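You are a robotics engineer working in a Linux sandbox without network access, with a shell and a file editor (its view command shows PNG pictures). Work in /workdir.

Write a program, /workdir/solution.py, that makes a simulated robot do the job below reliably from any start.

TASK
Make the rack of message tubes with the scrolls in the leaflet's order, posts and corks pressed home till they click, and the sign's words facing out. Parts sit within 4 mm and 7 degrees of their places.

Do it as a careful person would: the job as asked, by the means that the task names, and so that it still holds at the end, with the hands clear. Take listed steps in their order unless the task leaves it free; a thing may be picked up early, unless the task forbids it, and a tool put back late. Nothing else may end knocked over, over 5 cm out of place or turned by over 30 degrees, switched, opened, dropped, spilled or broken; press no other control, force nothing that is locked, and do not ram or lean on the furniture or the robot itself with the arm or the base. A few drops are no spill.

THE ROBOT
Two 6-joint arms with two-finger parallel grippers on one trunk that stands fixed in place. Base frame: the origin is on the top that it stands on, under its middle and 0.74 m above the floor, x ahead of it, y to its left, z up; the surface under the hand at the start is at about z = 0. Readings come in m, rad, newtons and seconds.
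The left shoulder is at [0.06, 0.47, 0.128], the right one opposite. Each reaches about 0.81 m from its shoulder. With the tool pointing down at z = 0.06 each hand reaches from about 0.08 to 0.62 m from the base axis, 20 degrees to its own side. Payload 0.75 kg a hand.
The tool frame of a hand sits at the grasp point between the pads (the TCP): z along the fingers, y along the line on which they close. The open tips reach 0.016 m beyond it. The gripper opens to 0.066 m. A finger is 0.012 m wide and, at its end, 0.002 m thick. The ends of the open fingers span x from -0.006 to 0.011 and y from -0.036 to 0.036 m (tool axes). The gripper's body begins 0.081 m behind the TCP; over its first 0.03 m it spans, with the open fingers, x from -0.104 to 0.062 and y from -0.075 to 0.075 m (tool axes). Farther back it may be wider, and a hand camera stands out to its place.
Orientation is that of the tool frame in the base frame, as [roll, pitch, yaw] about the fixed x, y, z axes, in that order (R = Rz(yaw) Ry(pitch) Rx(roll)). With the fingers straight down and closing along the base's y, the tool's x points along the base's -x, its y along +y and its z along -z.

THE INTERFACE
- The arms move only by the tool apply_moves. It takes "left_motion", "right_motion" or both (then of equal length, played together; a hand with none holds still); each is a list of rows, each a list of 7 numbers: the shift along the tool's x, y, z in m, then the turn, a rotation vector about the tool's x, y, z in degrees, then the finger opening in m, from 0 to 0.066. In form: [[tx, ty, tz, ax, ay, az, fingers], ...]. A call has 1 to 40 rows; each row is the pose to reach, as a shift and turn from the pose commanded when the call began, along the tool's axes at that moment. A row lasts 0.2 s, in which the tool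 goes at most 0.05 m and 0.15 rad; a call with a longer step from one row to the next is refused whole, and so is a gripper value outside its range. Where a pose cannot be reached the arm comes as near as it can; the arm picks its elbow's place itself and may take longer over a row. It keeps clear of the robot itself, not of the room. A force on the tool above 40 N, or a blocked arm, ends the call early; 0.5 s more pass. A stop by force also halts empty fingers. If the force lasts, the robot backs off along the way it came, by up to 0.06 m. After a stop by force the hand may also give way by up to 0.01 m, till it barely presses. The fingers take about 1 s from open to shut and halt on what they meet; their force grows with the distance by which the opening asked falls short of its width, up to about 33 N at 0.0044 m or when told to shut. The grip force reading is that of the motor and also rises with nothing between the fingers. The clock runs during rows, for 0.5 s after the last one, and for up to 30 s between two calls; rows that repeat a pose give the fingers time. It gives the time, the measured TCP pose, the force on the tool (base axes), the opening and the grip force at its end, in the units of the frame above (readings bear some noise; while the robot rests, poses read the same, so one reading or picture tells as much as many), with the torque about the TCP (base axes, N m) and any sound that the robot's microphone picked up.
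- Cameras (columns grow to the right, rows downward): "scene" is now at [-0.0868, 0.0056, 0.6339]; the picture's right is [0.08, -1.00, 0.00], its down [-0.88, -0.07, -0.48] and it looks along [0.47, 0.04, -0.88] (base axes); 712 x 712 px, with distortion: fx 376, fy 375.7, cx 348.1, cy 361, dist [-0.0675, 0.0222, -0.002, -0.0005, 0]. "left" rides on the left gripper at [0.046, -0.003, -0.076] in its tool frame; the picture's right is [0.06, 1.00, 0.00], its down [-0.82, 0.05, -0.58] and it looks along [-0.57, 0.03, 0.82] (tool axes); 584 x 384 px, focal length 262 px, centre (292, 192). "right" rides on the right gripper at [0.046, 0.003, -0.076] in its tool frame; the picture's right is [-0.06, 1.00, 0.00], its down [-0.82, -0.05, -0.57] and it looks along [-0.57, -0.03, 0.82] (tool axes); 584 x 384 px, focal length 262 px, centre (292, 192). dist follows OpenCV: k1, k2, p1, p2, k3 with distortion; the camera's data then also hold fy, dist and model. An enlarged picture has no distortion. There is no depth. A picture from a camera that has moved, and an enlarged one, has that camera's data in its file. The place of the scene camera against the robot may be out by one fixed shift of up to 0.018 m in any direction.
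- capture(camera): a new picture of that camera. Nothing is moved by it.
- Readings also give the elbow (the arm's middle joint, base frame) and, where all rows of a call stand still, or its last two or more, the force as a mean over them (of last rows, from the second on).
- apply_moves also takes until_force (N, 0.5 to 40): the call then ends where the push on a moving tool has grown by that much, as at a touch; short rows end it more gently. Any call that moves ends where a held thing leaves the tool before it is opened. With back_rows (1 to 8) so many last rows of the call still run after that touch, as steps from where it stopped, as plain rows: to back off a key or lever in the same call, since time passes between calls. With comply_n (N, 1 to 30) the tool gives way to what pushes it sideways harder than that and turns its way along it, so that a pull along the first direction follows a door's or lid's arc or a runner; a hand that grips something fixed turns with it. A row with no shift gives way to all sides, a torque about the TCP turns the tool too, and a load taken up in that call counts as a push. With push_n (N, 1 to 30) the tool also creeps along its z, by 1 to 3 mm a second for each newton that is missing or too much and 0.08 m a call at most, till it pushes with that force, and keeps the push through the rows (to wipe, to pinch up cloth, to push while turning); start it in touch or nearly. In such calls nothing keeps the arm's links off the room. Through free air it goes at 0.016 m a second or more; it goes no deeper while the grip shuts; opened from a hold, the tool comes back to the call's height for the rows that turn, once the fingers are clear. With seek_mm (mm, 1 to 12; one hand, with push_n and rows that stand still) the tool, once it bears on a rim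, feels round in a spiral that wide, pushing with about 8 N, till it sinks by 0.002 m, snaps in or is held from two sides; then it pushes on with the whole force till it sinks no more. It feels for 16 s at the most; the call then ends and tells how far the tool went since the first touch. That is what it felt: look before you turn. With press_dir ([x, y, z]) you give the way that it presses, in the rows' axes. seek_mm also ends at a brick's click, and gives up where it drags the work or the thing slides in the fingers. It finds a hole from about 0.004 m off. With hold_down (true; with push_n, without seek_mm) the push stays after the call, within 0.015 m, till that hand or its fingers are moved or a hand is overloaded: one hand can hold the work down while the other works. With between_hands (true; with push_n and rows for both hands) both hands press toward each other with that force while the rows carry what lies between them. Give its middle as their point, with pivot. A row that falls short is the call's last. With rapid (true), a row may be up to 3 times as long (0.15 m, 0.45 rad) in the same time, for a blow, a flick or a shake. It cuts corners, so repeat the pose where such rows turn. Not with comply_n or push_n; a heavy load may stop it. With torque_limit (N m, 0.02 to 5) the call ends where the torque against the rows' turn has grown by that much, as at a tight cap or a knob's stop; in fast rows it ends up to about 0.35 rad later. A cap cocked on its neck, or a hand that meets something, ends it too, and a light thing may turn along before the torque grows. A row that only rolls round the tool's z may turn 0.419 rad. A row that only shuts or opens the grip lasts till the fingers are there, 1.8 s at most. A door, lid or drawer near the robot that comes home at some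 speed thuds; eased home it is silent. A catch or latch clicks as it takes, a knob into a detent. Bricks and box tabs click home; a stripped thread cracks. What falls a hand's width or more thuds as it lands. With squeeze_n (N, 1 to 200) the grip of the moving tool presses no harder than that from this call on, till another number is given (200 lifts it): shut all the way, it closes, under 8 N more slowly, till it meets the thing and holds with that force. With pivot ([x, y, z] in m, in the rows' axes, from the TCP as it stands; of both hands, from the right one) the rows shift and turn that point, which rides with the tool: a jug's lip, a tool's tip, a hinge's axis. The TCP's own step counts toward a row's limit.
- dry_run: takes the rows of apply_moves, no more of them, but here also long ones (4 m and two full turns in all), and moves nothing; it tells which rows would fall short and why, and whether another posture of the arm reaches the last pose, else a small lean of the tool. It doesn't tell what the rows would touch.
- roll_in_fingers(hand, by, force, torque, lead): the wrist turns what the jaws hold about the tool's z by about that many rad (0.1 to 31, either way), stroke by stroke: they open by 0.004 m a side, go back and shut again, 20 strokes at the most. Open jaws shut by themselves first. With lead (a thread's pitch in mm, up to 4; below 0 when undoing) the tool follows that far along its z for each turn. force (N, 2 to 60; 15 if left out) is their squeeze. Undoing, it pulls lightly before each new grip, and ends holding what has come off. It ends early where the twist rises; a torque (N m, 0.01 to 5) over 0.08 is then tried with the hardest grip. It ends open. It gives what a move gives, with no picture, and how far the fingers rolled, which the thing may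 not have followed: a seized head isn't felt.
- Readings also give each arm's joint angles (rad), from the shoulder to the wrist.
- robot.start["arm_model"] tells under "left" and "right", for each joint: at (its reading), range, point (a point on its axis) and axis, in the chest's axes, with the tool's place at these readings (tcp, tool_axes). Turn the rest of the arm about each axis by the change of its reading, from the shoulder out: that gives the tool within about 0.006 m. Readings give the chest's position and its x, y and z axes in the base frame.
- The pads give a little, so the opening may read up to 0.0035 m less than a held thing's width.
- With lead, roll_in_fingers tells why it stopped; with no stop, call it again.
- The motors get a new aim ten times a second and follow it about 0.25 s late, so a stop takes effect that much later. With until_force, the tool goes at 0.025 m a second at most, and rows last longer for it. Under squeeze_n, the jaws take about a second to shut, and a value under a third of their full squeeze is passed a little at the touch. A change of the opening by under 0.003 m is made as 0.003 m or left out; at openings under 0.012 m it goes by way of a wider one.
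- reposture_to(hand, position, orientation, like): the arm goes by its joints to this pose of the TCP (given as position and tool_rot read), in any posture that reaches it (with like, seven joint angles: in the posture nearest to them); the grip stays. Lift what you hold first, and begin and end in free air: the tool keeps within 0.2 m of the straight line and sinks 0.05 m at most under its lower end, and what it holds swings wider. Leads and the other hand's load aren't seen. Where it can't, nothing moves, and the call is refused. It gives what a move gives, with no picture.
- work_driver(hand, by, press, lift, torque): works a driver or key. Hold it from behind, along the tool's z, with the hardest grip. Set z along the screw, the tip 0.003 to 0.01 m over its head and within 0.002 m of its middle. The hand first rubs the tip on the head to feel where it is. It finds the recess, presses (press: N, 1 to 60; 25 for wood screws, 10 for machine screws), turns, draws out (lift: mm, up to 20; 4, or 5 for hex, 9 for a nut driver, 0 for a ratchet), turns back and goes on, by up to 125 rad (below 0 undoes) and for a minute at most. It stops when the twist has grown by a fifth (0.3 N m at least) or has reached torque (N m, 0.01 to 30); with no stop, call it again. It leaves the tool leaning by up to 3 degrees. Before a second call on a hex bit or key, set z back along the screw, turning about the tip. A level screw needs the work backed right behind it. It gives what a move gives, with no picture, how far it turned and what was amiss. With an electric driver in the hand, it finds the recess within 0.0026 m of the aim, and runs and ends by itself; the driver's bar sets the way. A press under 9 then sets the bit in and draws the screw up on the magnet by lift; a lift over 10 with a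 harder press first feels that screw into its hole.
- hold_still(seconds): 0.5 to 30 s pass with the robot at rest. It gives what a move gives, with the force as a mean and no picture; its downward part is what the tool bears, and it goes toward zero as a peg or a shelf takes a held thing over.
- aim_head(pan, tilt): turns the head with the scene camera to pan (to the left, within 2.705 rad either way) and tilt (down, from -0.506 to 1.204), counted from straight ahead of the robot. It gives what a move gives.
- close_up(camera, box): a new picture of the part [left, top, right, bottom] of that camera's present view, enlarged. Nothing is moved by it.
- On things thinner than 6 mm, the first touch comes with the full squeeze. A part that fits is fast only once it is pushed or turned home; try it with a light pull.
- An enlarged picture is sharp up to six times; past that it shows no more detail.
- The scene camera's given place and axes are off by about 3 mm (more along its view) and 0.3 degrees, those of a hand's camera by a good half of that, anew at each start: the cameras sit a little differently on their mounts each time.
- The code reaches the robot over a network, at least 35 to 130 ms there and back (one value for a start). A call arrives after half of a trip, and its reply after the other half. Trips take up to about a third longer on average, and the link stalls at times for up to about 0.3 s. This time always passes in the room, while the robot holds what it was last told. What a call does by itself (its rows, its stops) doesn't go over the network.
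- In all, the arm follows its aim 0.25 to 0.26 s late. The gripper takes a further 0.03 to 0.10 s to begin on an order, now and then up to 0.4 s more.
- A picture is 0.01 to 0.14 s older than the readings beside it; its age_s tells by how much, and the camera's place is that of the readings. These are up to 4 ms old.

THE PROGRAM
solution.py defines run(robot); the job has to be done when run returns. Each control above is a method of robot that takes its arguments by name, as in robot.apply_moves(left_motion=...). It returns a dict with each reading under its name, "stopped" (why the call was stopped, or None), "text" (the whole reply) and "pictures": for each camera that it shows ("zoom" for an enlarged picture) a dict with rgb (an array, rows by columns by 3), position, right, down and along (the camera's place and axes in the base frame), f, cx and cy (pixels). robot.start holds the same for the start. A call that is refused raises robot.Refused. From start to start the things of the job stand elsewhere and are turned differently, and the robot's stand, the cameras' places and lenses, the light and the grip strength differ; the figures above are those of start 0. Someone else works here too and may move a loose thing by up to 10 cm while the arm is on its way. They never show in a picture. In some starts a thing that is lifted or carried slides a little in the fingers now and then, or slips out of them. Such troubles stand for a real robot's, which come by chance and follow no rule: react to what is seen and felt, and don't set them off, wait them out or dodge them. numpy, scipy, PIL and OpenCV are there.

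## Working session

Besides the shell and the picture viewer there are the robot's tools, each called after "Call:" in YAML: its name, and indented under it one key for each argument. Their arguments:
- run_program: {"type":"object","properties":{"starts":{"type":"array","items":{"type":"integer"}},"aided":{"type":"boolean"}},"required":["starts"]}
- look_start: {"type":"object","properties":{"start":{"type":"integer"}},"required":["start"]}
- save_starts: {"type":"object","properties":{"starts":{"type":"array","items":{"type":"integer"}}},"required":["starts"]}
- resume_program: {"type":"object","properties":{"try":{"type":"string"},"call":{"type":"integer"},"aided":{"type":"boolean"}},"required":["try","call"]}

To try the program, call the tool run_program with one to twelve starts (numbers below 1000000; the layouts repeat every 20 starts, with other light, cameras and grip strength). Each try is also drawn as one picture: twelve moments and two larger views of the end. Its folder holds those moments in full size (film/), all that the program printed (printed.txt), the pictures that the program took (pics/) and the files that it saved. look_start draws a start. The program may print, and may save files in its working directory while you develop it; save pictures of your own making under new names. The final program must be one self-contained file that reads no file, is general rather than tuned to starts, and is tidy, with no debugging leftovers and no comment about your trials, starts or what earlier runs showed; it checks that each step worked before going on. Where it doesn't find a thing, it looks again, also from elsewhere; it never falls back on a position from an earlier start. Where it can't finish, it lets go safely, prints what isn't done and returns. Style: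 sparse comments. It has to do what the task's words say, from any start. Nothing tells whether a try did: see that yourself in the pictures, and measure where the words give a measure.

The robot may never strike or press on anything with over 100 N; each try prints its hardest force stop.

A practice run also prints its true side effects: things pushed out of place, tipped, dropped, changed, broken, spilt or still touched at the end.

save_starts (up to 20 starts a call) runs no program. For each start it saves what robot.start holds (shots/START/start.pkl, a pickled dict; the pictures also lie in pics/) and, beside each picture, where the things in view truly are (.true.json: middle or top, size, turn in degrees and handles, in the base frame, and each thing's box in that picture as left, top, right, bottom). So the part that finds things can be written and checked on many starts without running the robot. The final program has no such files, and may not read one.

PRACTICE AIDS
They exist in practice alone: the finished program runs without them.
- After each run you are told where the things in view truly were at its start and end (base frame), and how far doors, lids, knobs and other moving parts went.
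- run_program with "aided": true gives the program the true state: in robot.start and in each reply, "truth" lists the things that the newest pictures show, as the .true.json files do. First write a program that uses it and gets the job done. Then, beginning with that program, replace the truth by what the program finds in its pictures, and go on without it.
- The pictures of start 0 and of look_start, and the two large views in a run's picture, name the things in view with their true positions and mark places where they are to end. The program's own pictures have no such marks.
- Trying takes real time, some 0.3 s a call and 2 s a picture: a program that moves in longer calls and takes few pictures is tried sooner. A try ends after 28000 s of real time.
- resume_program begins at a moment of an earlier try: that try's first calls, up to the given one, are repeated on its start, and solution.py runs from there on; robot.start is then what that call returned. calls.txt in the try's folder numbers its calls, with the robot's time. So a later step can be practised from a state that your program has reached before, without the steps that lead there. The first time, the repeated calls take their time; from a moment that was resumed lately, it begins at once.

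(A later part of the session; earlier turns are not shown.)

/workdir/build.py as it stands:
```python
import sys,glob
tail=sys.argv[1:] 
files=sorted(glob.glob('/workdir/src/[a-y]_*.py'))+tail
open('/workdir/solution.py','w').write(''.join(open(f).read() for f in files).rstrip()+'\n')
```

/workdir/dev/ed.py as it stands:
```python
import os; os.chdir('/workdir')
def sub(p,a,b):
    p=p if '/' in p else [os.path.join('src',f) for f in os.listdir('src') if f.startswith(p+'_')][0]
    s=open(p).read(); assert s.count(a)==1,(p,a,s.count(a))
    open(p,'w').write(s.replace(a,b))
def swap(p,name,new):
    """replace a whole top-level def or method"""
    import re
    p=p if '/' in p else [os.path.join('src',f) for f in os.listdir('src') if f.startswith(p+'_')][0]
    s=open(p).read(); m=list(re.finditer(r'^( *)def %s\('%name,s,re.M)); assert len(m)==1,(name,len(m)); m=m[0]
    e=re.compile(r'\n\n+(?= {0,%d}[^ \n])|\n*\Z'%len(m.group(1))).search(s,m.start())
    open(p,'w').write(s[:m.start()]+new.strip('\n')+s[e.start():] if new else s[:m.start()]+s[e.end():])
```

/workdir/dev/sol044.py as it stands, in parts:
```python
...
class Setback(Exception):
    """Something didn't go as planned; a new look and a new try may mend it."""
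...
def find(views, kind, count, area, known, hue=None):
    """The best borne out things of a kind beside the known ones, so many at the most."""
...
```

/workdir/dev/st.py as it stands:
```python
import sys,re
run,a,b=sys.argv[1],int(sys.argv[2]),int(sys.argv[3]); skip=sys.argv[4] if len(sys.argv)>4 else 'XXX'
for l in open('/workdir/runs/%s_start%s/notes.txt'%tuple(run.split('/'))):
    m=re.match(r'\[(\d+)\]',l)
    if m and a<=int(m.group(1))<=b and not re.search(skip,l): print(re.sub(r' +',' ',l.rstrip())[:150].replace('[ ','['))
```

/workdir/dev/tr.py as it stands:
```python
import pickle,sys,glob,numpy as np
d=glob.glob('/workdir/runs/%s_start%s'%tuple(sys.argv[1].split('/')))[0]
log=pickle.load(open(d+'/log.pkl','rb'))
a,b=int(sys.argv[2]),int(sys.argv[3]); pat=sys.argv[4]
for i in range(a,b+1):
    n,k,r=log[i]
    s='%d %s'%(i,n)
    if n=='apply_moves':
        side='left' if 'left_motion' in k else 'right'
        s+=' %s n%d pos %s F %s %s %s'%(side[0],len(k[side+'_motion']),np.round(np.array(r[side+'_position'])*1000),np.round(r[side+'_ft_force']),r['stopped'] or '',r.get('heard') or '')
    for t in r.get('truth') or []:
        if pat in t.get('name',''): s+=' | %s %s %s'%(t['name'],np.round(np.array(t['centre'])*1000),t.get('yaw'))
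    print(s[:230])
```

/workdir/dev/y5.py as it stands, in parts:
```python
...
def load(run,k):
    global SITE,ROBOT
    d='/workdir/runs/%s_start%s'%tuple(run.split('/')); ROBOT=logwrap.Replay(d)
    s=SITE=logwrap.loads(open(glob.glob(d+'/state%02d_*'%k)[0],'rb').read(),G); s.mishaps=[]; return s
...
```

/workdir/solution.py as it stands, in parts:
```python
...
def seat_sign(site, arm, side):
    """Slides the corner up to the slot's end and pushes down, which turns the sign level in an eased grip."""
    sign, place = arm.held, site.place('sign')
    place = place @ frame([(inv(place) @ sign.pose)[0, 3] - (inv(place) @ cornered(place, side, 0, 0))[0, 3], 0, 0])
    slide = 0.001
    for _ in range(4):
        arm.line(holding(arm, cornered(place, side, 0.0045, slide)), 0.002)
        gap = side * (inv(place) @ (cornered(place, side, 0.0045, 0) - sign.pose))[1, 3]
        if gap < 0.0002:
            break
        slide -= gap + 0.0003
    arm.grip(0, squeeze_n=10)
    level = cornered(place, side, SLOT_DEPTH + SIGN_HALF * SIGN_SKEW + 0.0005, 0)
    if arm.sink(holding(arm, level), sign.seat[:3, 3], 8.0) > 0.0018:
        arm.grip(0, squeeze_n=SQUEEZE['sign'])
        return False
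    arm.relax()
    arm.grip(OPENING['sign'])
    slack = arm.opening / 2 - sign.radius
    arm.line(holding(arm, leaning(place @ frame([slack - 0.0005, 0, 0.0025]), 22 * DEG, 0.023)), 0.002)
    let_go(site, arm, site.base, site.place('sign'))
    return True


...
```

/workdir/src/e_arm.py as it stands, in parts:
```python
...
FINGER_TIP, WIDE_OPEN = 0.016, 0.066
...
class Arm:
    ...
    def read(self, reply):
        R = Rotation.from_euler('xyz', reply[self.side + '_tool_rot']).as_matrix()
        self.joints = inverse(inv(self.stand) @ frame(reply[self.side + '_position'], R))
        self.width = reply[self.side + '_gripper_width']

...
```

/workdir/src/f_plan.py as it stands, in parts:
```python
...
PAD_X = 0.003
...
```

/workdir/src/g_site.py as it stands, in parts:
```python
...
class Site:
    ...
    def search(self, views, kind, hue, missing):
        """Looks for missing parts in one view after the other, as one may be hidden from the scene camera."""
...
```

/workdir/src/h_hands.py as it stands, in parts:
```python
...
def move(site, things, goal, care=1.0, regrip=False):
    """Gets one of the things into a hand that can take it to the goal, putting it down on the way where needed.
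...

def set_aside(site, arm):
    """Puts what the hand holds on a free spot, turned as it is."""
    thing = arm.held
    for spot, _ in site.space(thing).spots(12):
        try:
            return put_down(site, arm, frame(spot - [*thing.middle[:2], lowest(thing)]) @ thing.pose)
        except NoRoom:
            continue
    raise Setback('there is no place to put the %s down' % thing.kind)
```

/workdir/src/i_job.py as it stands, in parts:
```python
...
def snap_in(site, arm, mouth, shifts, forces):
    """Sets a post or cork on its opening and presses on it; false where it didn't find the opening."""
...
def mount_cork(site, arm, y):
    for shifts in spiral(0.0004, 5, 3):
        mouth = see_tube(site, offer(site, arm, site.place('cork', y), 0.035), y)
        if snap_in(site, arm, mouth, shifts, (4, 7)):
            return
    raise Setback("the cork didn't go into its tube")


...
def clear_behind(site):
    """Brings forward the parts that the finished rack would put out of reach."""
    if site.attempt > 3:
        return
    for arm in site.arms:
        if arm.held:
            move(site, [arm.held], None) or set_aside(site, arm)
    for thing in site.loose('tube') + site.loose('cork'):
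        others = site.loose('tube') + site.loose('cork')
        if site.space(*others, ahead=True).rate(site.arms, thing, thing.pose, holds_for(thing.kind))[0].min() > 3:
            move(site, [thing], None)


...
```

```bash
cd /workdir; python3 dev/tr.py 044/86 463 472 zzz; python3 dev/tr.py 037/65 465 473 zzz;  python3 dev/tr.py 043/85 427 436 zzz; python3 - <<'E'
import pickle,numpy as np
np.set_printoptions(precision=1,suppress=True,linewidth=200)
log=pickle.load(open('runs/044_start86/log.pkl','rb'))
for i in range(467,471):
    n,k,r=log[i]; print(i,r['t'],r['left_gripper_width'],r['text'][:300].replace('\n',' | ')); print(np.array(k['left_motion'])[:,:6]*[1e3,1e3,1e3,1,1,1])
E
```

```text
463 close_up
464 apply_moves l n2 pos [507. 268.  54.] F [ 2. -2.  7.]  
465 apply_moves l n3 pos [507. 269.  40.] F [ 3. -1.  5.]  
466 apply_moves l n1 pos [507. 269.  36.] F [-5.  3.  2.]  
467 apply_moves l n1 pos [506. 269.  36.] F [ 5. -3.  5.]  
468 apply_moves l n11 pos [507. 268. 152.] F [-0. -1. -9.]  
469 apply_moves l n8 pos [390. 103. 163.] F [-13.  13.  -6.]  
470 apply_moves l n2 pos [390. 101. 158.] F [-13.  14.  -6.]  
471 capture
472 close_up
465 close_up
466 apply_moves l n4 pos [355. 264.  48.] F [ 2. -3.  7.]  
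467 apply_moves l n3 pos [355. 264.  36.] F [ 3. -2.  6.]  
468 apply_moves l n1 pos [354. 263.  34.] F [ 3. -1.  6.]  
469 apply_moves l n11 pos [354. 263. 151.] F [-1. -1. -9.]  
470 apply_moves l n6 pos [389. 105. 159.] F [-13.  14.  -7.]  
471 apply_moves l n2 pos [389. 102. 152.] F [-13.  14.  -6.]  
472 capture
473 close_up
427 close_up
428 apply_moves l n4 pos [356. 263.  52.] F [ 1. -3.  7.]  
429 apply_moves l n3 pos [356. 263.  38.] F [ 2. -2.  6.]  
430 apply_moves l n1 pos [355. 263.  35.] F [ 2. -3.  6.]  
431 apply_moves l n1 pos [355. 264.  34.] F [-3.  1.  3.]  
432 apply_moves l n11 pos [354. 264. 152.] F [-2. -1. -9.]  
433 apply_moves l n6 pos [392. 104. 162.] F [-13.  14.  -5.]  
434 apply_moves l n2 pos [392. 102. 154.] F [-14.  15.  -6.]  
435 capture
436 close_up
467 694.9 0.0241 t: 694.9 | left_position: [0.5063, 0.2688, 0.0357] | left_tool_rot: [-3.117, 0.172, 2.876] | left_ft_force: [5.2, -3.0, 4.9] | left_mean force: [1.91, -1.59, 4.17] | left_wrist_torque: [0.24, 0.38, -0.01] | left_gripper_width: 0.0241 | left_gripper_force: 31.9 | left_joint angles: [0.424, 0.466, 0.0, 1.58, -0.003, 
[[ 0. -0.  0. -0. -0. -0.]]
468 697.7 0.0241 t: 697.7 | left_position: [0.5075, 0.2681, 0.1522] | left_tool_rot: [-3.117, 0.169, 2.869] | left_ft_force: [-0.2, -0.8, -8.7] | left_wrist_torque: [-0.06, -0.35, 0.02] | left_gripper_width: 0.0241 | left_gripper_force: 33.2 | left_joint angles: [0.424, 0.354, 0.0, 1.349, -0.002, 1.269, 0.15] | left_elbow: [0.2059,
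[[  -8.8   -1.7  -19.4    0.4   -2.2    0.3]
 [ -10.4   -2.1  -31.1    0.4   -2.2    0.3]
 [ -12.    -2.4  -42.7    0.4   -2.2    0.4]
 [ -13.6   -2.8  -54.4    0.5   -2.2    0.5]
 [ -15.2   -3.2  -66.1    0.5   -2.2    0.6]
 [ -16.8   -3.6  -77.8    0.6   -2.2    0.6]
 [ -18.4   -3.9  -89.4    0.6   -2.2    0.7]
 [ -20.    -4.3 -101.1    0.6   -2.2    0.7]
 [ -21.5   -4.6 -112.7    0.7   -2.2    0.8]
 [ -23.1   -4.9 -124.4    0.7   -2.2    0.8]
 [ -24.7   -5.2 -136.     0.7   -2.2    0.9]]
469 699.9 0.0241 t: 699.9 | left_position: [0.3902, 0.1033, 0.1634] | left_tool_rot: [-3.103, 0.201, 1.998] | left_ft_force: [-13.4, 13.2, -6.0] | left_wrist_torque: [-0.19, -0.34, 0.06] | left_gripper_width: 0.0241 | left_gripper_force: 32.9 | left_joint angles: [0.796, 0.353, 0.0, 1.318, 0.108, 1.297, -0.372] | left_elbow: [0.172
[[   4.2  -25.4    0.9    1.3    0.4    6.1]
 [   9.7  -50.5    1.5    2.6    0.8   12.2]
 [  16.4  -75.4    1.8    3.9    1.1   18.4]
 [  24.4  -99.9    1.7    5.2    1.4   24.5]
 [  33.6 -124.1    1.3    6.6    1.6   30.6]
 [  44.  -147.7    0.6    7.9    1.8   36.7]
 [  55.7 -170.8   -0.5    9.3    1.9   42.9]
 [  68.4 -193.3   -1.8   10.8    2.    49. ]]
470 701.0 0.0241 t: 701.0 | left_position: [0.3895, 0.1011, 0.1576] | left_tool_rot: [-3.096, 0.183, 1.993] | left_ft_force: [-13.3, 13.9, -6.5] | left_wrist_torque: [-0.27, -0.26, 0.08] | left_gripper_width: 0.0241 | left_gripper_force: 32.6 | left_joint angles: [0.799, 0.374, 0.0, 1.304, 0.108, 1.309, -0.375] | left_elbow: [0.174
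[[-0.4  2.   0.8 -0.   0.1 -0.2]
 [-0.7 -0.7  7.5  0.5  1.3  0.1]]
```

```bash
cd /workdir; python3 - <<'E'
import pickle,numpy as np
for d in ('044_start86','037_start65','043_start85'):
    log=pickle.load(open('runs/%s/log.pkl'%d,'rb'))
    for i,(n,k,r) in enumerate(log):
        if n=='apply_moves' and 'squeeze_n' in k and i>330:
            s='left' if 'left_motion' in k else 'right'
            print(d,i,s,k['squeeze_n'],'dt %.1f'%(r['t']-log[i-1][2]['t']),r[s+'_gripper_width'],r[s+'_gripper_force'],'next',log[i+1][2][s+'_gripper_width'],log[i+1][2][s+'_gripper_force'], r['text'][r['text'].find('head pan')+30:][:150].replace('\n','|'))
E
```

```text
044_start86 354 right 10 dt 1.6 0.0116 10.2 next 0.0119 10.9 
044_start86 376 right 10 dt 1.9 0.0119 7.9 next 0.0119 8.7 
044_start86 398 right 10 dt 1.8 0.0119 8.2 next 0.0119 8.9 
044_start86 420 right 10 dt 1.8 0.0116 11.3 next 0.0116 10.9 
044_start86 443 right 10 dt 1.6 0.0119 8.8 next 0.0119 9.2 
044_start86 467 left 200 dt 1.0 0.0241 31.9 next 0.0241 33.2 
044_start86 696 left 200 dt 1.2 0.0241 32.9 next 0.0241 32.6 
044_start86 734 right 200 dt 1.0 0.0241 32.7 next 0.0241 32.8 
044_start86 773 right 200 dt 1.2 0.0241 33.2 next 0.0241 32.9 
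044_start86 812 left 200 dt 1.0 0.0238 33.0 next 0.0238 32.9 
044_start86 851 left 200 dt 1.0 0.0238 33.3 next 0.0238 32.6 
044_start86 871 right 200 dt 1.0 0.0238 33.4 next 0.0238 32.8 
044_start86 908 right 200 dt 1.0 0.004 33.2 next 0.004 32.9 
037_start65 355 right 10 dt 1.6 0.0118 7.9 next 0.0118 8.1 ]
037_start65 378 right 10 dt 1.6 0.0118 10.1 next 0.0118 10.5 ]
037_start65 401 right 10 dt 1.8 0.0118 9.3 next 0.0118 9.0 ]
037_start65 423 right 10 dt 1.7 0.0118 11.3 next 0.0118 11.2 ]
037_start65 445 right 10 dt 1.6 0.0118 8.6 next 0.0118 8.7 ]
037_start65 468 left 200 dt 1.0 0.0244 32.6 next 0.0244 33.3 ]
037_start65 578 left 200 dt 1.0 0.0241 32.9 next 0.0241 32.9 ]
037_start65 614 left 200 dt 1.0 0.0241 33.2 next 0.0241 32.9 ]
037_start65 653 right 200 dt 1.0 0.0237 32.8 next 0.0237 33.6 ]
037_start65 723 right 200 dt 1.0 0.0237 32.6 next 0.0237 32.9 ]
037_start65 764 left 200 dt 1.1 0.0237 33.3 next 0.0241 32.9 ]
037_start65 802 right 200 dt 1.0 0.0041 33.1 next 0.0037 32.5 ]
043_start85 339 right 10 dt 1.8 0.0122 8.4 next 0.0122 8.3 
043_start85 362 right 10 dt 1.6 0.0118 8.3 next 0.0118 8.5 
043_start85 385 right 10 dt 1.9 0.0118 9.1 next 0.0118 9.6 
043_start85 408 right 10 dt 1.7 0.0118 11.0 next 0.0118 10.9 
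043_start85 431 left 200 dt 1.0 0.024 33.2 next 0.024 32.8 
043_start85 471 left 200 dt 1.0 0.024 33.2 next 0.024 33.0 
043_start85 510 right 200 dt 1.1 0.0237 33.4 next 0.0237 32.8 
043_start85 548 right 200 dt 1.0 0.0237 32.9 next 0.0237 32.7 
043_start85 588 left 200 dt 1.0 0.024 32.5 next 0.024 33.3 
043_start85 627 right 200 dt 1.0 0.0038 32.9 next 0.0038 33.3 
```

```bash
cd /workdir; cp -r src src_bak_048; python3 - <<'E'
exec(open('/workdir/dev/ed.py').read())
sub('i',"""0.035), y)
        if snap_in(site, arm, mouth, shifts, (4, 7)):""","""0.035), y)
        if (inv(arm.held.seat) @ [PAD_X, 0, FINGER_TIP, 1])[2] < 0.0065:
            put_back(site, arm)
            raise Setback('the cork sat so deep in the fingers that they would have met the tube')
        if snap_in(site, arm, mouth, shifts, (4, 7)):""")
sub('i',"""            move(site, [arm.held], None) or set_aside(site, arm)
""","""            put_back(site, arm)
""")
sub('h',"""def set_aside(site, arm):""","""def put_back(site, arm):
    if not move(site, [arm.held], None):
        set_aside(site, arm)


def set_aside(site, arm):""")
E
cat dev/looptail3.py; cat dev/summ.py dev/fin.py; python3 dev/st.py 048/67 0 200 'fit|ENDS' | head -70
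```

```text
N=[0]; ON=[0]
def show(arm,tag):
    if not arm.held: return
    T=inv(SITE.place('sign')@frame([0,0,SLOT_DEPTH]))@arm.held.pose
    note('SHOW',tag,carry(T,lattice([0],[-.04,.04],[0])).ravel()*1e3-[0,-40,0,0,40,0],'%.0f'%arm.push)
@hook(Arm,'line')
def _(old,s,*a):
    old(s,*a)
    if ON[0]: show(s,'line')
@hook(G,'seat_sign')
def _(old,site,arm,side):
    N[0]+=1; show(arm,'in %d'%side); ON[0]=1
    if N[0]>5: return old(site,arm,side)
    g=arm.grip
    class X(Exception): pass
    def no(o,**k):
        if o: g(0,squeeze_n=200); raise X()
        g(o,**k); note('FORCE',ROBOT.log[-1][2][arm.side+'_gripper_force'])
    arm.grip=no
    try: r=old(site,arm,side)
    except X: r=True
    del arm.grip; ON[0]=0
    site.watch(arm.held)
    note('SEATED',side,int(r),[(t['centre'],t['foot_top_z']) for t in ROBOT.log[-1][2]['truth'] if 'sign' in t['name']]); return False
import sys,glob,re,pickle,numpy as np
for d in sorted(glob.glob('/workdir/runs/%s_start*'%sys.argv[1]),key=lambda d:int(d.split('start')[1])):
    try: L=open(d+'/notes.txt').read().splitlines()
    except: print(d,'no notes'); continue
    out=[]; step=''; pecks={}; plans={}
    for l in L:
        w=l.split()
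        if len(w)<2 or w[0][0]!='[': continue
        if w[1]=='STEP': step=w[2]+(w[3] if len(w)>3 else 'x')
        if w[1]=='ENTERED' and w[2]=='0': pecks[step]=pecks.get(step,0)+1
        if w[1]=='PLAN': plans[step]=plans.get(step,0)+1
        if w[1] in('SETBACK','NOTE') or w[1]=='PLAN' and w[2]=='none': out.append(w[0]+step+':'+' '.join(w[1+(w[1]!='PLAN'):])[:75])
        if w[1]=='ORDER' and '[1, 4, 0, 3, 2]' not in l: out.append(l)
        if w[1]=='INSPECT' and (float(w[3])<.35 or abs(float(w[4]))>(3.5 if w[2] in('cork','post') else 2)): out.append(w[0]+step+' insp '+' '.join(w[3:]))
    print(d.split('/')[-1],'last',step,L[-1].split()[0],'misses',{k:v for k,v in pecks.items() },'plans',{k:v for k,v in plans.items() if v>1+('post' in k) or 'x' in k})
    for o in out[:int(sys.argv[2]) if len(sys.argv)>2 else 8]: print('     ',o)
import pickle,glob,sys,re
for d in sorted(glob.glob('/workdir/runs/%s_start*'%sys.argv[1])):
    L=pickle.load(open(d+'/log.pkl','rb'))
    t=[e[2]['truth'] for e in L if e[2].get('truth')]
    if not t: print(d[-11:],'no truth'); continue
    t0,t=t[0],t[-1]
    g=lambda k,f:[f(x) for x in t if k in x['name']]
    p=g('plate',lambda x:x['centre'])
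    print(d[-11:],'plate',p,g('plate',lambda x:x['yaw']),'sign',g('sign',lambda x:(x['centre'],x['tilt'])),'tilt',max([0]+[x['tilt'] for x in t if 'sign' not in x['name']]),
      {k:sorted(set(g(k,lambda x:round(x['centre'][2]*1e3)))) for k in('post','tube','scroll','cork')})Traceback (most recent call last):
  File "/workdir/dev/st.py", line 3, in <module>
    for l in open('/workdir/runs/%s_start%s/notes.txt'%tuple(run.split('/'))):
             ~~~~^^^^^^^^^^^^^^^^^^^^^^^^^^^^^^^^^^^^^^^^^^^^^^^^^^^^^^^^^^^^
FileNotFoundError: [Errno 2] No such file or directory: '/workdir/runs/048_start67/notes.txt'
```

```bash
cd /workdir; ls runs | tail -8; for d in runs/04[678]*; do echo $d; grep -E 'ENTER|SEATED|SETBACK' $d/notes.txt | cut -c1-110 | awk '{printf "%s ", ($2=="ENTERED"?$3:($2=="SEATED"?"S"$3"/"$4:($2=="SETBACK"?"X":"")))}'; echo; done; python3 dev/st.py 048/83 0 90 'fit base|ENDS|r12' | head -70
```

```text
044_start83
044_start86
044_start88
044_start90
045_start65
046_start65
047_start67
048_start83
runs/046_start65
 1 S-1/1  1 S-1/1  1 S1/1  0  0  0  0  0  1 S1/1  1 S1/1  0  1 
runs/047_start67
 0  0  0  1 S-1/1 X  1 S-1/1  0  1 S-1/1  1 S1/0  0  0  0  1 S-1/1  0  0  0  0 X  0  1 
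runs/048_start83
 0  1 S-1/1  0  1 S1/1  1 S-1/0  0  1 S-1/1  0  1 S1/1  0  1 
[0] STEP 20 sign 0
[0] PLAN sign cost 5.94 right from [-95.1 -239.9 24.8] up 1.0 pitch 0 goal cpu 0.0
[3] fit sign r7 [-0. -0.2 -0.1 0.3 -0.4 -7.1] 0.854
[6] sink 1 [-0.5 0.6 -0. -0.6 3.5 5.1] push 0.8 snap
[7] grip 0 3.9
[12] fit sign r4 [-0.9 0.6 -0.7 -4.5 3. -19.5] 0.656
[12] ENTER sign right tilt 10
[13] peck [0.2 -1.2 -0.4 -0.5 0.4 -3.4] push 1.4
[14] peck [0.9 -0.4 -0.1 1.3 2.6 -5.6] push -0.4
[15] peck [1.7 -1.4 1.4 0.1 -4.6 -6.6] push 2.1
[16] sink 1 [1.4 -0.4 3.9 2.3 -6.4 -2.1] push 5.6 snap
[16] ENTERED 0
[20] fit sign r4 [0.1 0.3 -0.2 -7.6 2.2 -6. ] 0.663
[20] ENTER sign right tilt 11
[21] peck [0.9 -1.2 -0.1 -2.3 -1.8 -6.8] push 0.3
[22] peck [1.4 -1. -0.2 -0. -3.5 -5.8] push 0.8
[23] peck [1.2 -1.3 0.2 -0.5 0.4 -1. ] push 0.8
[24] sink 1 [0.5 -0. 0.8 3.7 -1.1 -2.1] push 3.1 snap
[24] ENTERED 1
[24] SHOW in -1 [0.4 4. -5.4 -0.5 3.6 1.8] 3
[25] SHOW line [0.2 0.6 -4.8 -1. 0.3 2.2] -17
[26] SHOW line [0.2 0.6 -4.8 -1. 0.3 2.4] -6
[27] SHOW line [0.2 0.5 -4.9 -1.1 0.2 2.4] -10
[28] SHOW line [-0.2 0.1 -4.6 -1.5 -0.2 2.5] -13
[29] grip 0 4.3
[29] FORCE 10.5
[34] sink 5 [-1.4 -2.6 -1.3 -8.3 6.4 0.6] push 6.6 snap
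[36] grip 0 3.9
[38] SEATED -1 1 [([0.349, 0.01, 0.035], [0.02, 0.05])]
[42] fit sign r4 [-0. -0.2 -0.5 -10.4 1.6 -2.2] 0.54
[42] ENTER sign right tilt 11
[43] peck [0.6 -0.6 -0.6 3.1 -1.6 -4.9] push 1.6
[44] peck [0.5 -2.1 -0.7 -2.4 2.8 -5.3] push 1.1
[45] peck [1.1 -2. -1.1 3.6 -5.6 -5.3] push 4.2
[45] sink 0 [0.7 -1.3 1.9 3.6 -5.6 -1.1] push 4.2 snap
[45] ENTERED 0
[49] fit sign r4 [0. 0.1 -0. 0.8 1.5 -0. ] 0.682
[49] ENTER sign right tilt 10
[50] peck [1.6 -1.4 0.2 -4. -1.1 -5.8] push -0.8
[51] peck [0.7 -1.2 -0.1 3.6 -5.2 -4. ] push 3.3
[52] peck [1. -0.7 0.4 4.2 -2.1 -6.1] push 2.2
[53] sink 1 [0.9 -0.7 -1.2 -2.2 0.1 -4. ] push 1.8 snap
[53] ENTERED 1
[53] SHOW in 1 [-0.3 -4.4 -0.2 1.1 -4.7 -7.3] 2
[54] SHOW line [-0.2 -1.2 2. 0.9 -1.5 -4.9] 1
[55] SHOW line [-0.6 0.6 2.7 0.5 0.2 -4.2] 1
[56] grip 0 4.3
[56] FORCE 10.6
[61] sink 5 [0.4 -0.4 -1. -12. 6. -4.9] push 2.5 snap
[63] grip 0 3.9
[65] SEATED 1 1 [([0.348, 0.01, 0.035], [0.02, 0.05])]
[69] fit sign r4 [0. 0.4 -0.1 -0.8 1.5 0.4] 0.54
[69] ENTER sign right tilt 10
[70] peck [1.4 -2.9 -4.2 -6.5 -1.4 -2.9] push -0.6
[71] peck [0.7 -1.5 -0.1 -1.3 -2.7 -6. ] push 1.7
[72] peck [1.1 -1.8 0.1 1.3 0.7 -3.5] push 2.3
[73] sink 1 [0.1 -0.2 1.2 0.7 -2.4 -0.2] push 3.8 snap
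[73] ENTERED 1
[73] SHOW in -1 [0.1 3.8 -4.8 -1. 3.5 2.1] 4
[74] SHOW line [0.1 3. -4.9 -0.8 2.7 2. ] -22
[75] SHOW line [-0.5 -1.2 -4.4 -1.6 -1.6 3.1] -17
[76] grip 0 4.3
[76] FORCE 10
[80] sink 4 [-0.6 -2.1 4.6 6. -3.6 3.4] push 8.1 snap
[81] grip 0 3.9
[81] FORCE 30.4
[83] SEATED -1 0 [([0.346, 0.004, 0.04], [0.022, 0.059])]
[87] fit sign r4 [-0.1 -0.3 -0. -13. 2.1 -1.5] 0.701
[87] ENTER sign right tilt 11
[88] peck [1.3 -1.5 -0.2 0.3 -2.9 -6.5] push 1.7
```

```bash
cd /workdir; mv dev/resume.txt dev/resume.old; python3 - <<'E'
exec(open('/workdir/dev/ed.py').read())
sub('i',"8.0) > 0.0018:","8.0) > 0.0021:")
E
python3 build.py dev/devtail.py; python3 -c "import ast;ast.parse(open('solution.py').read())"
```

```text
(no output)
```

Call:
run_program:
  starts: [91,92,93,94,95,97,98,99]
  aided: true

```text
start 91: the program ran to its end; ended at 926 s after 687 calls; force stops 0; side effects: none; picture: runs/049_start91/film.png
truly, at the start (base frame, m): rack top plate middle [0.27, -0.035, 0.021], turned -90.0 degrees; message tube middle [0.523, 0.303, 0.053], turned -154.0 degrees; pink message scroll middle [0.437, -0.342, 0.046], turned -90.0 degrees; message tube middle [0.369, 0.281, 0.053], turned 28.0 degrees; yellow message scroll middle [0.437, -0.201, 0.046], turned -90.0 degrees; message tube middle [0.517, 0.244, 0.053], turned -106.0 degrees; green message scroll middle [0.437, -0.389, 0.046], turned -90.0 degrees; message tube middle [0.493, -0.043, 0.053], turned -8.0 degrees; blue message scroll middle [0.437, -0.248, 0.046], turned -90.0 degrees; message tube middle [0.333, 0.154, 0.053], turned -38.0 degrees; purple message scroll middle [0.437, -0.295, 0.046], turned -90.0 degrees; rack sign middle [0.27, -0.275, 0.025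], turned -90.0 degrees; rack post middle [0.216, -0.149, 0.019], turned 97.0 degrees; rack post middle [0.279, 0.13, 0.019], turned 19.0 degrees; cork stopper middle [0.454, 0.379, 0.011], turned -13.0 degrees; cork stopper middle [0.384, 0.218, 0.021], turned 81.0 degrees
truly, at the end (base frame, m): rack top plate middle [0.392, -0.033, 0.069], turned -89.0 degrees; message tube middle [0.391, 0.046, 0.063], turned 167.0 degrees; pink message scroll middle [0.392, 0.048, 0.057], turned -34.0 degrees; message tube middle [0.391, 0.006, 0.063], turned 8.0 degrees; yellow message scroll middle [0.393, 0.005, 0.057], turned -68.0 degrees; message tube middle [0.392, -0.074, 0.063], turned -146.0 degrees; green message scroll middle [0.393, -0.034, 0.057], turned -49.0 degrees; message tube middle [0.394, -0.114, 0.063], turned -8.0 degrees; blue message scroll middle [0.392, -0.072, 0.057], turned -87.0 degrees; message tube middle [0.392, -0.034, 0.063], turned -48.0 degrees; purple message scroll middle [0.394, -0.114, 0.057], turned -81.0 degrees; rack sign middle [0.358, -0.035, 0.035], turned -89.0 degrees; rack post middle [0.39, 0.076, 0.051], turned -101.0 degrees; rack post middle [0.394, -0.144, 0.051], turned 95.0 degrees; cork stopper middle [0.391, 0.006, 0.107], turned 19.0 degrees; cork stopper middle [0.391, 0.046, 0.107], turned 51.0 degrees

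start 92: the program ran to its end; ended at 928 s after 668 calls; force stops 0; side effects: none; picture: runs/049_start92/film.png
truly, at the start (base frame, m): rack top plate middle [0.27, 0.015, 0.021], turned -90.0 degrees; message tube middle [0.438, 0.274, 0.056], turned 101.0 degrees; pink message scroll middle [0.437, -0.292, 0.046], turned -90.0 degrees; message tube middle [0.523, 0.33, 0.053], turned 145.0 degrees; yellow message scroll middle [0.437, -0.151, 0.046], turned -90.0 degrees; message tube middle [0.339, 0.376, 0.053], turned -168.0 degrees; green message scroll middle [0.437, -0.339, 0.046], turned -90.0 degrees; message tube middle [0.495, 0.228, 0.053], turned -147.0 degrees; blue message scroll middle [0.437, -0.198, 0.046], turned -90.0 degrees; message tube middle [0.459, 0.123, 0.053], turned -70.0 degrees; purple message scroll middle [0.437, -0.245, 0.046], turned -90.0 degrees; rack sign middle [0.27, -0.225, 0.025], turned -90.0 degrees; rack post middle [0.29, 0.402, 0.019], turned 24.0 degrees; rack post middle [0.289, 0.361, 0.019], turned 34.0 degrees; cork stopper middle [0.486, 0.399, 0.021], turned 122.0 degrees; cork stopper middle [0.4, 0.43, 0.011], turned -146.0 degrees
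truly, at the end (base frame, m): rack top plate middle [0.389, 0.013, 0.069], turned -90.0 degrees; message tube middle [0.389, 0.013, 0.063], turned 70.0 degrees; pink message scroll middle [0.389, 0.091, 0.057], turned 61.0 degrees; message tube middle [0.387, 0.092, 0.063], turned 105.0 degrees; yellow message scroll middle [0.387, 0.054, 0.057], turned -74.0 degrees; message tube middle [0.388, 0.053, 0.063], turned 153.0 degrees; green message scroll middle [0.391, 0.013, 0.057], turned -44.0 degrees; message tube middle [0.389, -0.027, 0.063], turned -177.0 degrees; blue message scroll middle [0.391, -0.028, 0.057], turned -46.0 degrees; message tube middle [0.39, -0.067, 0.063], turned -91.0 degrees; purple message scroll middle [0.39, -0.067, 0.057], turned -80.0 degrees; rack sign middle [0.354, 0.013, 0.035], turned -90.0 degrees; rack post middle [0.387, 0.123, 0.051], turned -99.0 degrees; rack post middle [0.389, -0.097, 0.051], turned 43.0 degrees; cork stopper middle [0.388, 0.053, 0.107], turned 38.0 degrees; cork stopper middle [0.389, 0.013, 0.107], turned -157.0 degrees

start 93: the program ran to its end; ended at 918 s after 656 calls; force stops 0; side effects: none; picture: runs/049_start93/film.png
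truly, at the start (base frame, m): rack top plate middle [0.27, -0.035, 0.021], turned -90.0 degrees; message tube middle [0.512, 0.26, 0.053], turned -117.0 degrees; pink message scroll middle [0.437, -0.342, 0.046], turned -90.0 degrees; message tube middle [0.387, 0.346, 0.053], turned 104.0 degrees; yellow message scroll middle [0.437, -0.201, 0.046], turned -90.0 degrees; message tube middle [0.334, 0.316, 0.053], turned 161.0 degrees; green message scroll middle [0.437, -0.389, 0.046], turned -90.0 degrees; message tube middle [0.498, 0.09, 0.053], turned 21.0 degrees; blue message scroll middle [0.437, -0.248, 0.046], turned -90.0 degrees; message tube middle [0.395, 0.147, 0.053], turned -18.0 degrees; purple message scroll middle [0.437, -0.295, 0.046], turned -90.0 degrees; rack sign middle [0.27, -0.275, 0.025], turned -90.0 degrees; rack post middle [0.31, 0.176, 0.019], turned 72.0 degrees; rack post middle [0.168, -0.063, 0.009], turned 44.0 degrees; cork stopper middle [0.479, 0.36, 0.021], turned 80.0 degrees; cork stopper middle [0.508, 0.211, 0.021], turned 152.0 degrees
truly, at the end (base frame, m): rack top plate middle [0.388, -0.034, 0.069], turned -90.0 degrees; message tube middle [0.388, -0.074, 0.063], turned -167.0 degrees; pink message scroll middle [0.388, 0.047, 0.057], turned -37.0 degrees; message tube middle [0.387, 0.046, 0.063], turned 63.0 degrees; yellow message scroll middle [0.388, 0.006, 0.057], turned -46.0 degrees; message tube middle [0.387, 0.006, 0.063], turned 124.0 degrees; green message scroll middle [0.389, -0.035, 0.057], turned -61.0 degrees; message tube middle [0.387, -0.114, 0.063], turned 12.0 degrees; blue message scroll middle [0.389, -0.075, 0.057], turned -90.0 degrees; message tube middle [0.388, -0.033,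 0.063], turned -38.0 degrees; purple message scroll middle [0.386, -0.114, 0.057], turned -80.0 degrees; rack sign middle [0.354, -0.035, 0.035], turned -90.0 degrees; rack post middle [0.388, 0.076, 0.051], turned -114.0 degrees; rack post middle [0.387, -0.144, 0.051], turned -145.0 degrees; cork stopper middle [0.387, 0.006, 0.107], turned -2.0 degrees; cork stopper middle [0.387, -0.114, 0.107], turned 137.0 degrees

start 94: the program ran to its end; ended at 906 s after 653 calls; force stops 0; side effects: none; picture: runs/049_start94/film.png
truly, at the start (base frame, m): rack top plate middle [0.27, -0.035, 0.021], turned -90.0 degrees; message tube middle [0.363, 0.263, 0.053], turned 83.0 degrees; pink message scroll middle [0.437, -0.342, 0.046], turned -90.0 degrees; message tube middle [0.336, 0.201, 0.053], turned -121.0 degrees; yellow message scroll middle [0.437, -0.201, 0.046], turned -90.0 degrees; message tube middle [0.497, 0.24, 0.053], turned 37.0 degrees; green message scroll middle [0.437, -0.389, 0.046], turned -90.0 degrees; message tube middle [0.505, 0.147, 0.053], turned 39.0 degrees; blue message scroll middle [0.437, -0.248, 0.046], turned -90.0 degrees; message tube middle [0.501, -0.078, 0.053], turned 175.0 degrees; purple message scroll middle [0.437, -0.295, 0.046], turned -90.0 degrees; rack sign middle [0.27, -0.275, 0.025], turned -90.0 degrees; rack post middle [0.24, 0.133, 0.019], turned 116.0 degrees; rack post middle [0.178, 0.061, 0.009], turned 167.0 degrees; cork stopper middle [0.503, 0.358, 0.021], turned -150.0 degrees; cork stopper middle [0.39, 0.348, 0.021], turned -84.0 degrees
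truly, at the end (base frame, m): rack top plate middle [0.387, -0.036, 0.069], turned -89.0 degrees; message tube middle [0.387, 0.004, 0.063], turned 52.0 degrees; pink message scroll middle [0.384, 0.045, 0.057], turned -44.0 degrees; message tube middle [0.387, -0.036, 0.063], turned -140.0 degrees; yellow message scroll middle [0.386, 0.005, 0.057], turned -55.0 degrees; message tube middle [0.385, 0.044, 0.063], turned 9.0 degrees; green message scroll middle [0.386, -0.037, 0.057], turned -64.0 degrees; message tube middle [0.386, -0.076, 0.063], turned 9.0 degrees; blue message scroll middle [0.386, -0.074, 0.057], turned -100.0 degrees; message tube middle [0.386, -0.116, 0.063], turned -163.0 degrees; purple message scroll middle [0.386, -0.116, 0.057], turned -80.0 degrees; rack sign middle [0.352, -0.038, 0.035], turned -89.0 degrees; rack post middle [0.385, 0.073, 0.051], turned 10.0 degrees; rack post middle [0.388, -0.146, 0.051], turned 5.0 degrees; cork stopper middle [0.385, 0.044, 0.107], turned -179.0 degrees; cork stopper middle [0.387, 0.004, 0.107], turned -135.0 degrees

start 95: the program ran to its end; ended at 1109 s after 765 calls; force stops 0; side effects: none; picture: runs/049_start95/film.png
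truly, at the start (base frame, m): rack top plate middle [0.27, -0.035, 0.021], turned -90.0 degrees; message tube middle [0.491, 0.279, 0.053], turned 70.0 degrees; pink message scroll middle [0.437, -0.342, 0.046], turned -90.0 degrees; message tube middle [0.333, 0.416, 0.012], turned 0.0 degrees; yellow message scroll middle [0.437, -0.201, 0.046], turned -90.0 degrees; message tube middle [0.505, 0.419, 0.012], turned 178.0 degrees; green message scroll middle [0.437, -0.389, 0.046], turned -90.0 degrees; message tube middle [0.506, 0.08, 0.053], turned 3.0 degrees; blue message scroll middle [0.437, -0.248, 0.046], turned -90.0 degrees; message tube middle [0.346, 0.153, 0.053], turned 57.0 degrees; purple message scroll middle [0.437, -0.295, 0.046], turned -90.0 degrees; rack sign middle [0.27, -0.275, 0.025], turned -90.0 degrees; rack post middle [0.185, 0.257, 0.013], turned -137.0 degrees; rack post middle [0.206, 0.191, 0.019], turned 131.0 degrees; cork stopper middle [0.318, 0.27, 0.021], turned 149.0 degrees; cork stopper middle [0.51, 0.202, 0.021], turned 34.0 degrees
truly, at the end (base frame, m): rack top plate middle [0.39, -0.037, 0.069], turned -89.0 degrees; message tube middle [0.39, -0.078, 0.063], turned 20.0 degrees; pink message scroll middle [0.387, 0.044, 0.057], turned -44.0 degrees; message tube middle [0.39, 0.002, 0.063], turned -163.0 degrees; yellow message scroll middle [0.388, 0.002, 0.057], turned -59.0 degrees; message tube middle [0.389, 0.042, 0.063], turned 86.0 degrees; green message scroll middle [0.389, -0.037, 0.057], turned -51.0 degrees; message tube middle [0.391, -0.118, 0.063], turned -15.0 degrees; blue message scroll middle [0.388, -0.078, 0.057], turned -100.0 degrees; message tube middle [0.391, -0.037, 0.063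], turned 50.0 degrees; purple message scroll middle [0.39, -0.118, 0.057], turned -72.0 degrees; rack sign middle [0.356, -0.038, 0.035], turned -89.0 degrees; rack post middle [0.392, -0.148, 0.051], turned 104.0 degrees; rack post middle [0.389, 0.072, 0.051], turned 76.0 degrees; cork stopper middle [0.389, 0.042, 0.107], turned 111.0 degrees; cork stopper middle [0.39, 0.002, 0.107], turned 5.0 degrees
setback: stopped in row 12 (left hand): the held thing left the tool; the commanded pose is now the measured one
setback: the cork is not where it was

start 97: the program ran to its end; ended at 921 s after 665 calls; force stops 0; side effects: none; picture: runs/049_start97/film.png
truly, at the start (base frame, m): rack top plate middle [0.27, 0.015, 0.021], turned -90.0 degrees; message tube middle [0.527, 0.468, 0.012], turned 176.0 degrees; pink message scroll middle [0.437, -0.292, 0.046], turned -90.0 degrees; message tube middle [0.434, 0.468, 0.012], turned 0.0 degrees; yellow message scroll middle [0.437, -0.151, 0.046], turned -90.0 degrees; message tube middle [0.344, 0.413, 0.053], turned -117.0 degrees; green message scroll middle [0.437, -0.339, 0.046], turned -90.0 degrees; message tube middle [0.399, 0.225, 0.053], turned -113.0 degrees; blue message scroll middle [0.437, -0.198, 0.046], turned -90.0 degrees; message tube middle [0.487, 0.146, 0.053], turned -147.0 degrees; purple message scroll middle [0.437, -0.245, 0.046], turned -90.0 degrees; rack sign middle [0.27, -0.225, 0.025], turned -90.0 degrees; rack post middle [0.187, 0.097, 0.013], turned 118.0 degrees; rack post middle [0.212, 0.297, 0.019], turned 161.0 degrees; cork stopper middle [0.385, 0.303, 0.021], turned 20.0 degrees; cork stopper middle [0.52, 0.294, 0.021], turned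 70.0 degrees
truly, at the end (base frame, m): rack top plate middle [0.389, 0.01, 0.069], turned -89.0 degrees; message tube middle [0.388, 0.05, 0.063], turned -65.0 degrees; pink message scroll middle [0.39, 0.09, 0.057], turned -54.0 degrees; message tube middle [0.389, 0.089, 0.063], turned -172.0 degrees; yellow message scroll middle [0.391, 0.051, 0.057], turned -70.0 degrees; message tube middle [0.39, 0.011, 0.063], turned -168.0 degrees; green message scroll middle [0.391, 0.011, 0.057], turned -53.0 degrees; message tube middle [0.39, -0.03, 0.063], turned -133.0 degrees; blue message scroll middle [0.392, -0.03, 0.057], turned -56.0 degrees; message tube middle [0.391, -0.071, 0.063], turned -167.0 degrees; purple message scroll middle [0.391, -0.07, 0.057], turned -80.0 degrees; rack sign middle [0.355, 0.01, 0.035], turned -89.0 degrees; rack post middle [0.39, -0.1, 0.051], turned -161.0 degrees; rack post middle [0.388, 0.12, 0.051], turned 6.0 degrees; cork stopper middle [0.388, 0.05, 0.107], turned -18.0 degrees; cork stopper middle [0.389, 0.089, 0.107], turned 31.0 degrees

start 98: the program ran to its end; ended at 951 s after 687 calls; force stops 0; side effects: none; picture: runs/049_start98/film.png
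truly, at the start (base frame, m): rack top plate middle [0.22, 0.015, 0.021], turned -90.0 degrees; message tube middle [0.434, 0.363, 0.053], turned 150.0 degrees; pink message scroll middle [0.387, -0.292, 0.046], turned -90.0 degrees; message tube middle [0.29, 0.307, 0.053], turned 58.0 degrees; yellow message scroll middle [0.387, -0.151, 0.046], turned -90.0 degrees; message tube middle [0.352, 0.27, 0.053], turned 57.0 degrees; green message scroll middle [0.387, -0.339, 0.046], turned -90.0 degrees; message tube middle [0.305, 0.182, 0.053], turned 116.0 degrees; blue message scroll middle [0.387, -0.198, 0.046], turned -90.0 degrees; message tube middle [0.428, 0.216, 0.053], turned 106.0 degrees; purple message scroll middle [0.387, -0.245, 0.046], turned -90.0 degrees; rack sign middle [0.22, -0.225, 0.025], turned -90.0 degrees; rack post middle [0.146, 0.307, 0.016], turned 143.0 degrees; rack post middle [0.167, 0.052, 0.019], turned -165.0 degrees; cork stopper middle [0.379, 0.425, 0.011], turned 48.0 degrees; cork stopper middle [0.269, 0.251, 0.021], turned -124.0 degrees
truly, at the end (base frame, m): rack top plate middle [0.337, 0.013, 0.069], turned -89.0 degrees; message tube middle [0.336, 0.094, 0.063], turned 110.0 degrees; pink message scroll middle [0.336, 0.093, 0.057], turned -59.0 degrees; message tube middle [0.338, 0.012, 0.063], turned 31.0 degrees; yellow message scroll middle [0.338, 0.053, 0.057], turned -64.0 degrees; message tube middle [0.337, 0.054, 0.063], turned 28.0 degrees; green message scroll middle [0.335, 0.013, 0.057], turned -46.0 degrees; message tube middle [0.338, -0.066, 0.063], turned 116.0 degrees; blue message scroll middle [0.338, -0.029, 0.057], turned -90.0 degrees; message tube middle [0.338, -0.028, 0.063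], turned 77.0 degrees; purple message scroll middle [0.339, -0.064, 0.057], turned -91.0 degrees; rack sign middle [0.304, 0.012, 0.035], turned -89.0 degrees; rack post middle [0.337, 0.123, 0.051], turned -5.0 degrees; rack post middle [0.339, -0.097, 0.051], turned 135.0 degrees; cork stopper middle [0.337, 0.054, 0.107], turned 59.0 degrees; cork stopper middle [0.336, 0.094, 0.107], turned -174.0 degrees
setback: stopped in row 10 (left hand): the held thing left the tool; the commanded pose is now the measured one

start 99: the program ran to its end; ended at 814 s after 621 calls; force stops 0; side effects: none; picture: runs/049_start99/film.png
truly, at the start (base frame, m): rack top plate middle [0.27, 0.015, 0.021], turned -90.0 degrees; message tube middle [0.321, 0.412, 0.053], turned 175.0 degrees; pink message scroll middle [0.437, -0.292, 0.046], turned -90.0 degrees; message tube middle [0.364, 0.253, 0.053], turned 73.0 degrees; yellow message scroll middle [0.437, -0.151, 0.046], turned -90.0 degrees; message tube middle [0.394, 0.316, 0.053], turned 6.0 degrees; green message scroll middle [0.437, -0.339, 0.046], turned -90.0 degrees; message tube middle [0.476, 0.081, 0.053], turned 39.0 degrees; blue message scroll middle [0.437, -0.198, 0.046], turned -90.0 degrees; message tube middle [0.472, 0.128, 0.053], turned 169.0 degrees; purple message scroll middle [0.437, -0.245, 0.046], turned -90.0 degrees; rack sign middle [0.27, -0.225, 0.025], turned -90.0 degrees; rack post middle [0.262, 0.254, 0.019], turned -156.0 degrees; rack post middle [0.227, 0.25, 0.019], turned 0.0 degrees; cork stopper middle [0.521, 0.365, 0.021], turned 136.0 degrees; cork stopper middle [0.502, 0.286, 0.021], turned 18.0 degrees
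truly, at the end (base frame, m): rack top plate middle [0.387, 0.012, 0.069], turned -90.0 degrees; message tube middle [0.386, 0.093, 0.063], turned 125.0 degrees; pink message scroll middle [0.387, 0.093, 0.057], turned 60.0 degrees; message tube middle [0.387, 0.012, 0.063], turned 44.0 degrees; yellow message scroll middle [0.385, 0.055, 0.057], turned -59.0 degrees; message tube middle [0.386, 0.053, 0.063], turned -34.0 degrees; green message scroll middle [0.388, 0.013, 0.057], turned -57.0 degrees; message tube middle [0.387, -0.028, 0.063], turned 17.0 degrees; blue message scroll middle [0.389, -0.027, 0.057], turned -45.0 degrees; message tube middle [0.387, -0.068, 0.063], turned 154.0 degrees; purple message scroll middle [0.387, -0.069, 0.057], turned -91.0 degrees; rack sign middle [0.353, 0.012, 0.035], turned -90.0 degrees; rack post middle [0.386, 0.122, 0.051], turned -55.0 degrees; rack post middle [0.388, -0.098, 0.051], turned 95.0 degrees; cork stopper middle [0.386, 0.093, 0.107], turned 107.0 degrees; cork stopper middle [0.386, 0.053, 0.107], turned -32.0 degrees
```

```bash
cd /workdir; python3 dev/summ.py 049; python3 dev/fin.py 049
```

```text
049_start91 last 20sign [683] misses {'20sign': 1} plans {'2post': 3, '19cork': 2}
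049_start92 last 20sign [664] misses {'1post': 1} plans {'1post': 3, '3x': 1}
      [45]1post:the post lies otherwise than it seemed
049_start93 last 20sign [652] misses {'5tube': 1} plans {'15cork': 2, '19cork': 2}
      [412]15cork:the cork lies otherwise than it seemed
049_start94 last 20sign [649] misses {'20sign': 1} plans {'19cork': 3}
049_start95 last 20sign [761] misses {'1post': 2, '2post': 2, '17cork': 1} plans {'9tube': 2, '18cork': 2, '19cork': 2}
      [286]9tube:stopped in row 12 (left hand): the held thing left the tool; the commanded 
      [595]18cork:the cork is not where it was
049_start97 last 20sign [661] misses {} plans {'2post': 3}
049_start98 last 20sign [683] misses {'2post': 1} plans {'4plate': 2}
      [145]4plate:stopped in row 10 (left hand): the held thing left the tool; the commanded 
049_start99 last 20sign [617] misses {} plans {}
049_start91 plate [[0.392, -0.033, 0.069]] [-89.0] sign [([0.358, -0.035, 0.035], 0)] tilt 0 {'post': [51], 'tube': [63], 'scroll': [57], 'cork': [107]}
049_start92 plate [[0.389, 0.013, 0.069]] [-90.0] sign [([0.354, 0.013, 0.035], 0)] tilt 0 {'post': [51], 'tube': [63], 'scroll': [57], 'cork': [107]}
049_start93 plate [[0.388, -0.034, 0.069]] [-90.0] sign [([0.354, -0.035, 0.035], 0)] tilt 0 {'post': [51], 'tube': [63], 'scroll': [57], 'cork': [107]}
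049_start94 plate [[0.387, -0.036, 0.069]] [-89.0] sign [([0.352, -0.038, 0.035], 0)] tilt 0 {'post': [51], 'tube': [63], 'scroll': [57], 'cork': [107]}
049_start95 plate [[0.39, -0.037, 0.069]] [-89.0] sign [([0.356, -0.038, 0.035], 0)] tilt 0 {'post': [51], 'tube': [63], 'scroll': [57], 'cork': [107]}
049_start97 plate [[0.389, 0.01, 0.069]] [-89.0] sign [([0.355, 0.01, 0.035], 0)] tilt 0 {'post': [51], 'tube': [63], 'scroll': [57], 'cork': [107]}
049_start98 plate [[0.337, 0.013, 0.069]] [-89.0] sign [([0.304, 0.012, 0.035], 0)] tilt 0 {'post': [51], 'tube': [63], 'scroll': [57], 'cork': [107]}
049_start99 plate [[0.387, 0.012, 0.069]] [-90.0] sign [([0.353, 0.012, 0.035], 0)] tilt 0 {'post': [51], 'tube': [63], 'scroll': [57], 'cork': [107]}
```

```bash
cd /workdir; python3 - <<'E'
import pickle,glob,re,numpy as np
np.set_printoptions(precision=1,suppress=True,linewidth=200)
L=pickle.load(open('runs/049_start97/log.pkl','rb'))
t=[e[2]['truth'] for e in L if e[2].get('truth')]
print(sorted({x['name'] for tt in t for x in tt}))
for x in t[0]:
    if 'base' in x['name']: print(x)
for x in t[-1]:
    if 'base' in x['name']: print(x)
for d in sorted(glob.glob('runs/049*')):
    step=0; acc={}
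    for l in open(d+'/notes.txt'):
        m=re.search(r'STEP (\d+)',l)
        if m: step=int(m.group(1))
        m=re.search(r'fit base r\d+ \[(.*)\]',l)
        if m:
            g={0:'s',1:'post',2:'post',3:'post',4:'plate',20:'sign'}.get(step) or ('tube','scroll','cork')[(step-5)//5]
            acc[g]=acc.get(g,0)+np.array(m.group(1).split(),float)[[0,1,5]]
    print(d[-2:],' '.join('%s%s'%(k,v) for k,v in acc.items()),'ALL',sum(v for k,v in acc.items() if k!='s'))
E
```

```text
['blue message scroll', 'cork stopper', 'green message scroll', 'message tube', 'pink message scroll', 'purple message scroll', 'rack post', 'rack sign', 'rack top plate', 'yellow message scroll']
91 s[ 0.3  0.  -0.1] post[-0.4  1.3  7.1] plate[0.6 0.2 0.3] tube[-0.2 -0.3  2.2] scroll[-0.3  0.   0.6] cork[ 0.3 -0.1 -0.1] sign[3.6 0.  3.3] ALL [ 3.6  1.1 13.4]
92 s[ 0.3  0.  -0.4] post[-0.5  0.2  2.4] plate[ 0.5 -0.1  0.7] tube[ 0.  -0.1  0.2] scroll[0.2 0.1 2. ] cork[ 0.5 -0.2 -1.1] sign[-0.3 -2.3  4.8] ALL [ 0.4 -2.4  9. ]
93 s[0.2 0.  0.2] post[ 0.4  1.2 -1.3] plate[-0.6 -0.9 -1.6] tube[-0.2  0.7 -0. ] scroll[-0.2  0.1  0.1] cork[0.  0.1 0. ] sign[ 0.  -0.1 -0.3] ALL [-0.6  1.1 -3.1]
94 s[0.4 0.  0. ] post[-0.5  0.7  0.6] plate[-0.5  1.1  5.7] tube[ 0.1  0.2 -1.4] scroll[-0.2  0.   0.6] cork[ 0.3  0.2 -1. ] sign[-1.1 -3.7  7.5] ALL [-1.9 -1.5 12. ]
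95 s[ 0.2  0.  -0.2] post[ 2.  -2.2 10.5] plate[-0.4  0.5  1.5] tube[ 0.5 -0.3 -0.2] scroll[-0.8 -0.2  0.4] cork[ 0.3 -0.1  0.6] sign[ 0.7 -0.9  2.1] ALL [ 2.3 -3.2 14.9]
97 s[0.2 0.  0.2] post[-0.4  0.2  2.5] plate[ 1.2 -1.   4.1] tube[ 0.7 -1.9  2.4] scroll[-0.3 -0.3 -0.3] cork[ 0.6  0.1 -0.9] sign[-1.  -2.2  2.4] ALL [ 0.8 -5.1 10.2]
98 s[0.3 0.  0.4] post[0.3 0.2 6.7] plate[ 0.   0.7 -3.6] tube[-0.1  0.2  0.2] scroll[-0.4  0.  -0.3] cork[-0.4 -0.1  1.2] sign[-0.6 -2.6  4.7] ALL [-1.2 -1.6  8.9]
99 s[ 0.3  0.  -0.3] post[-1.   0.5  5.4] plate[ 0.1 -1.   0.5] tube[-0.3  0.3 -1.2] scroll[-0.   0.1  0.1] cork[ 0.1 -0.1  0.2] sign[-0.6 -2.3  3.9] ALL [-1.7 -2.5  8.9]
```

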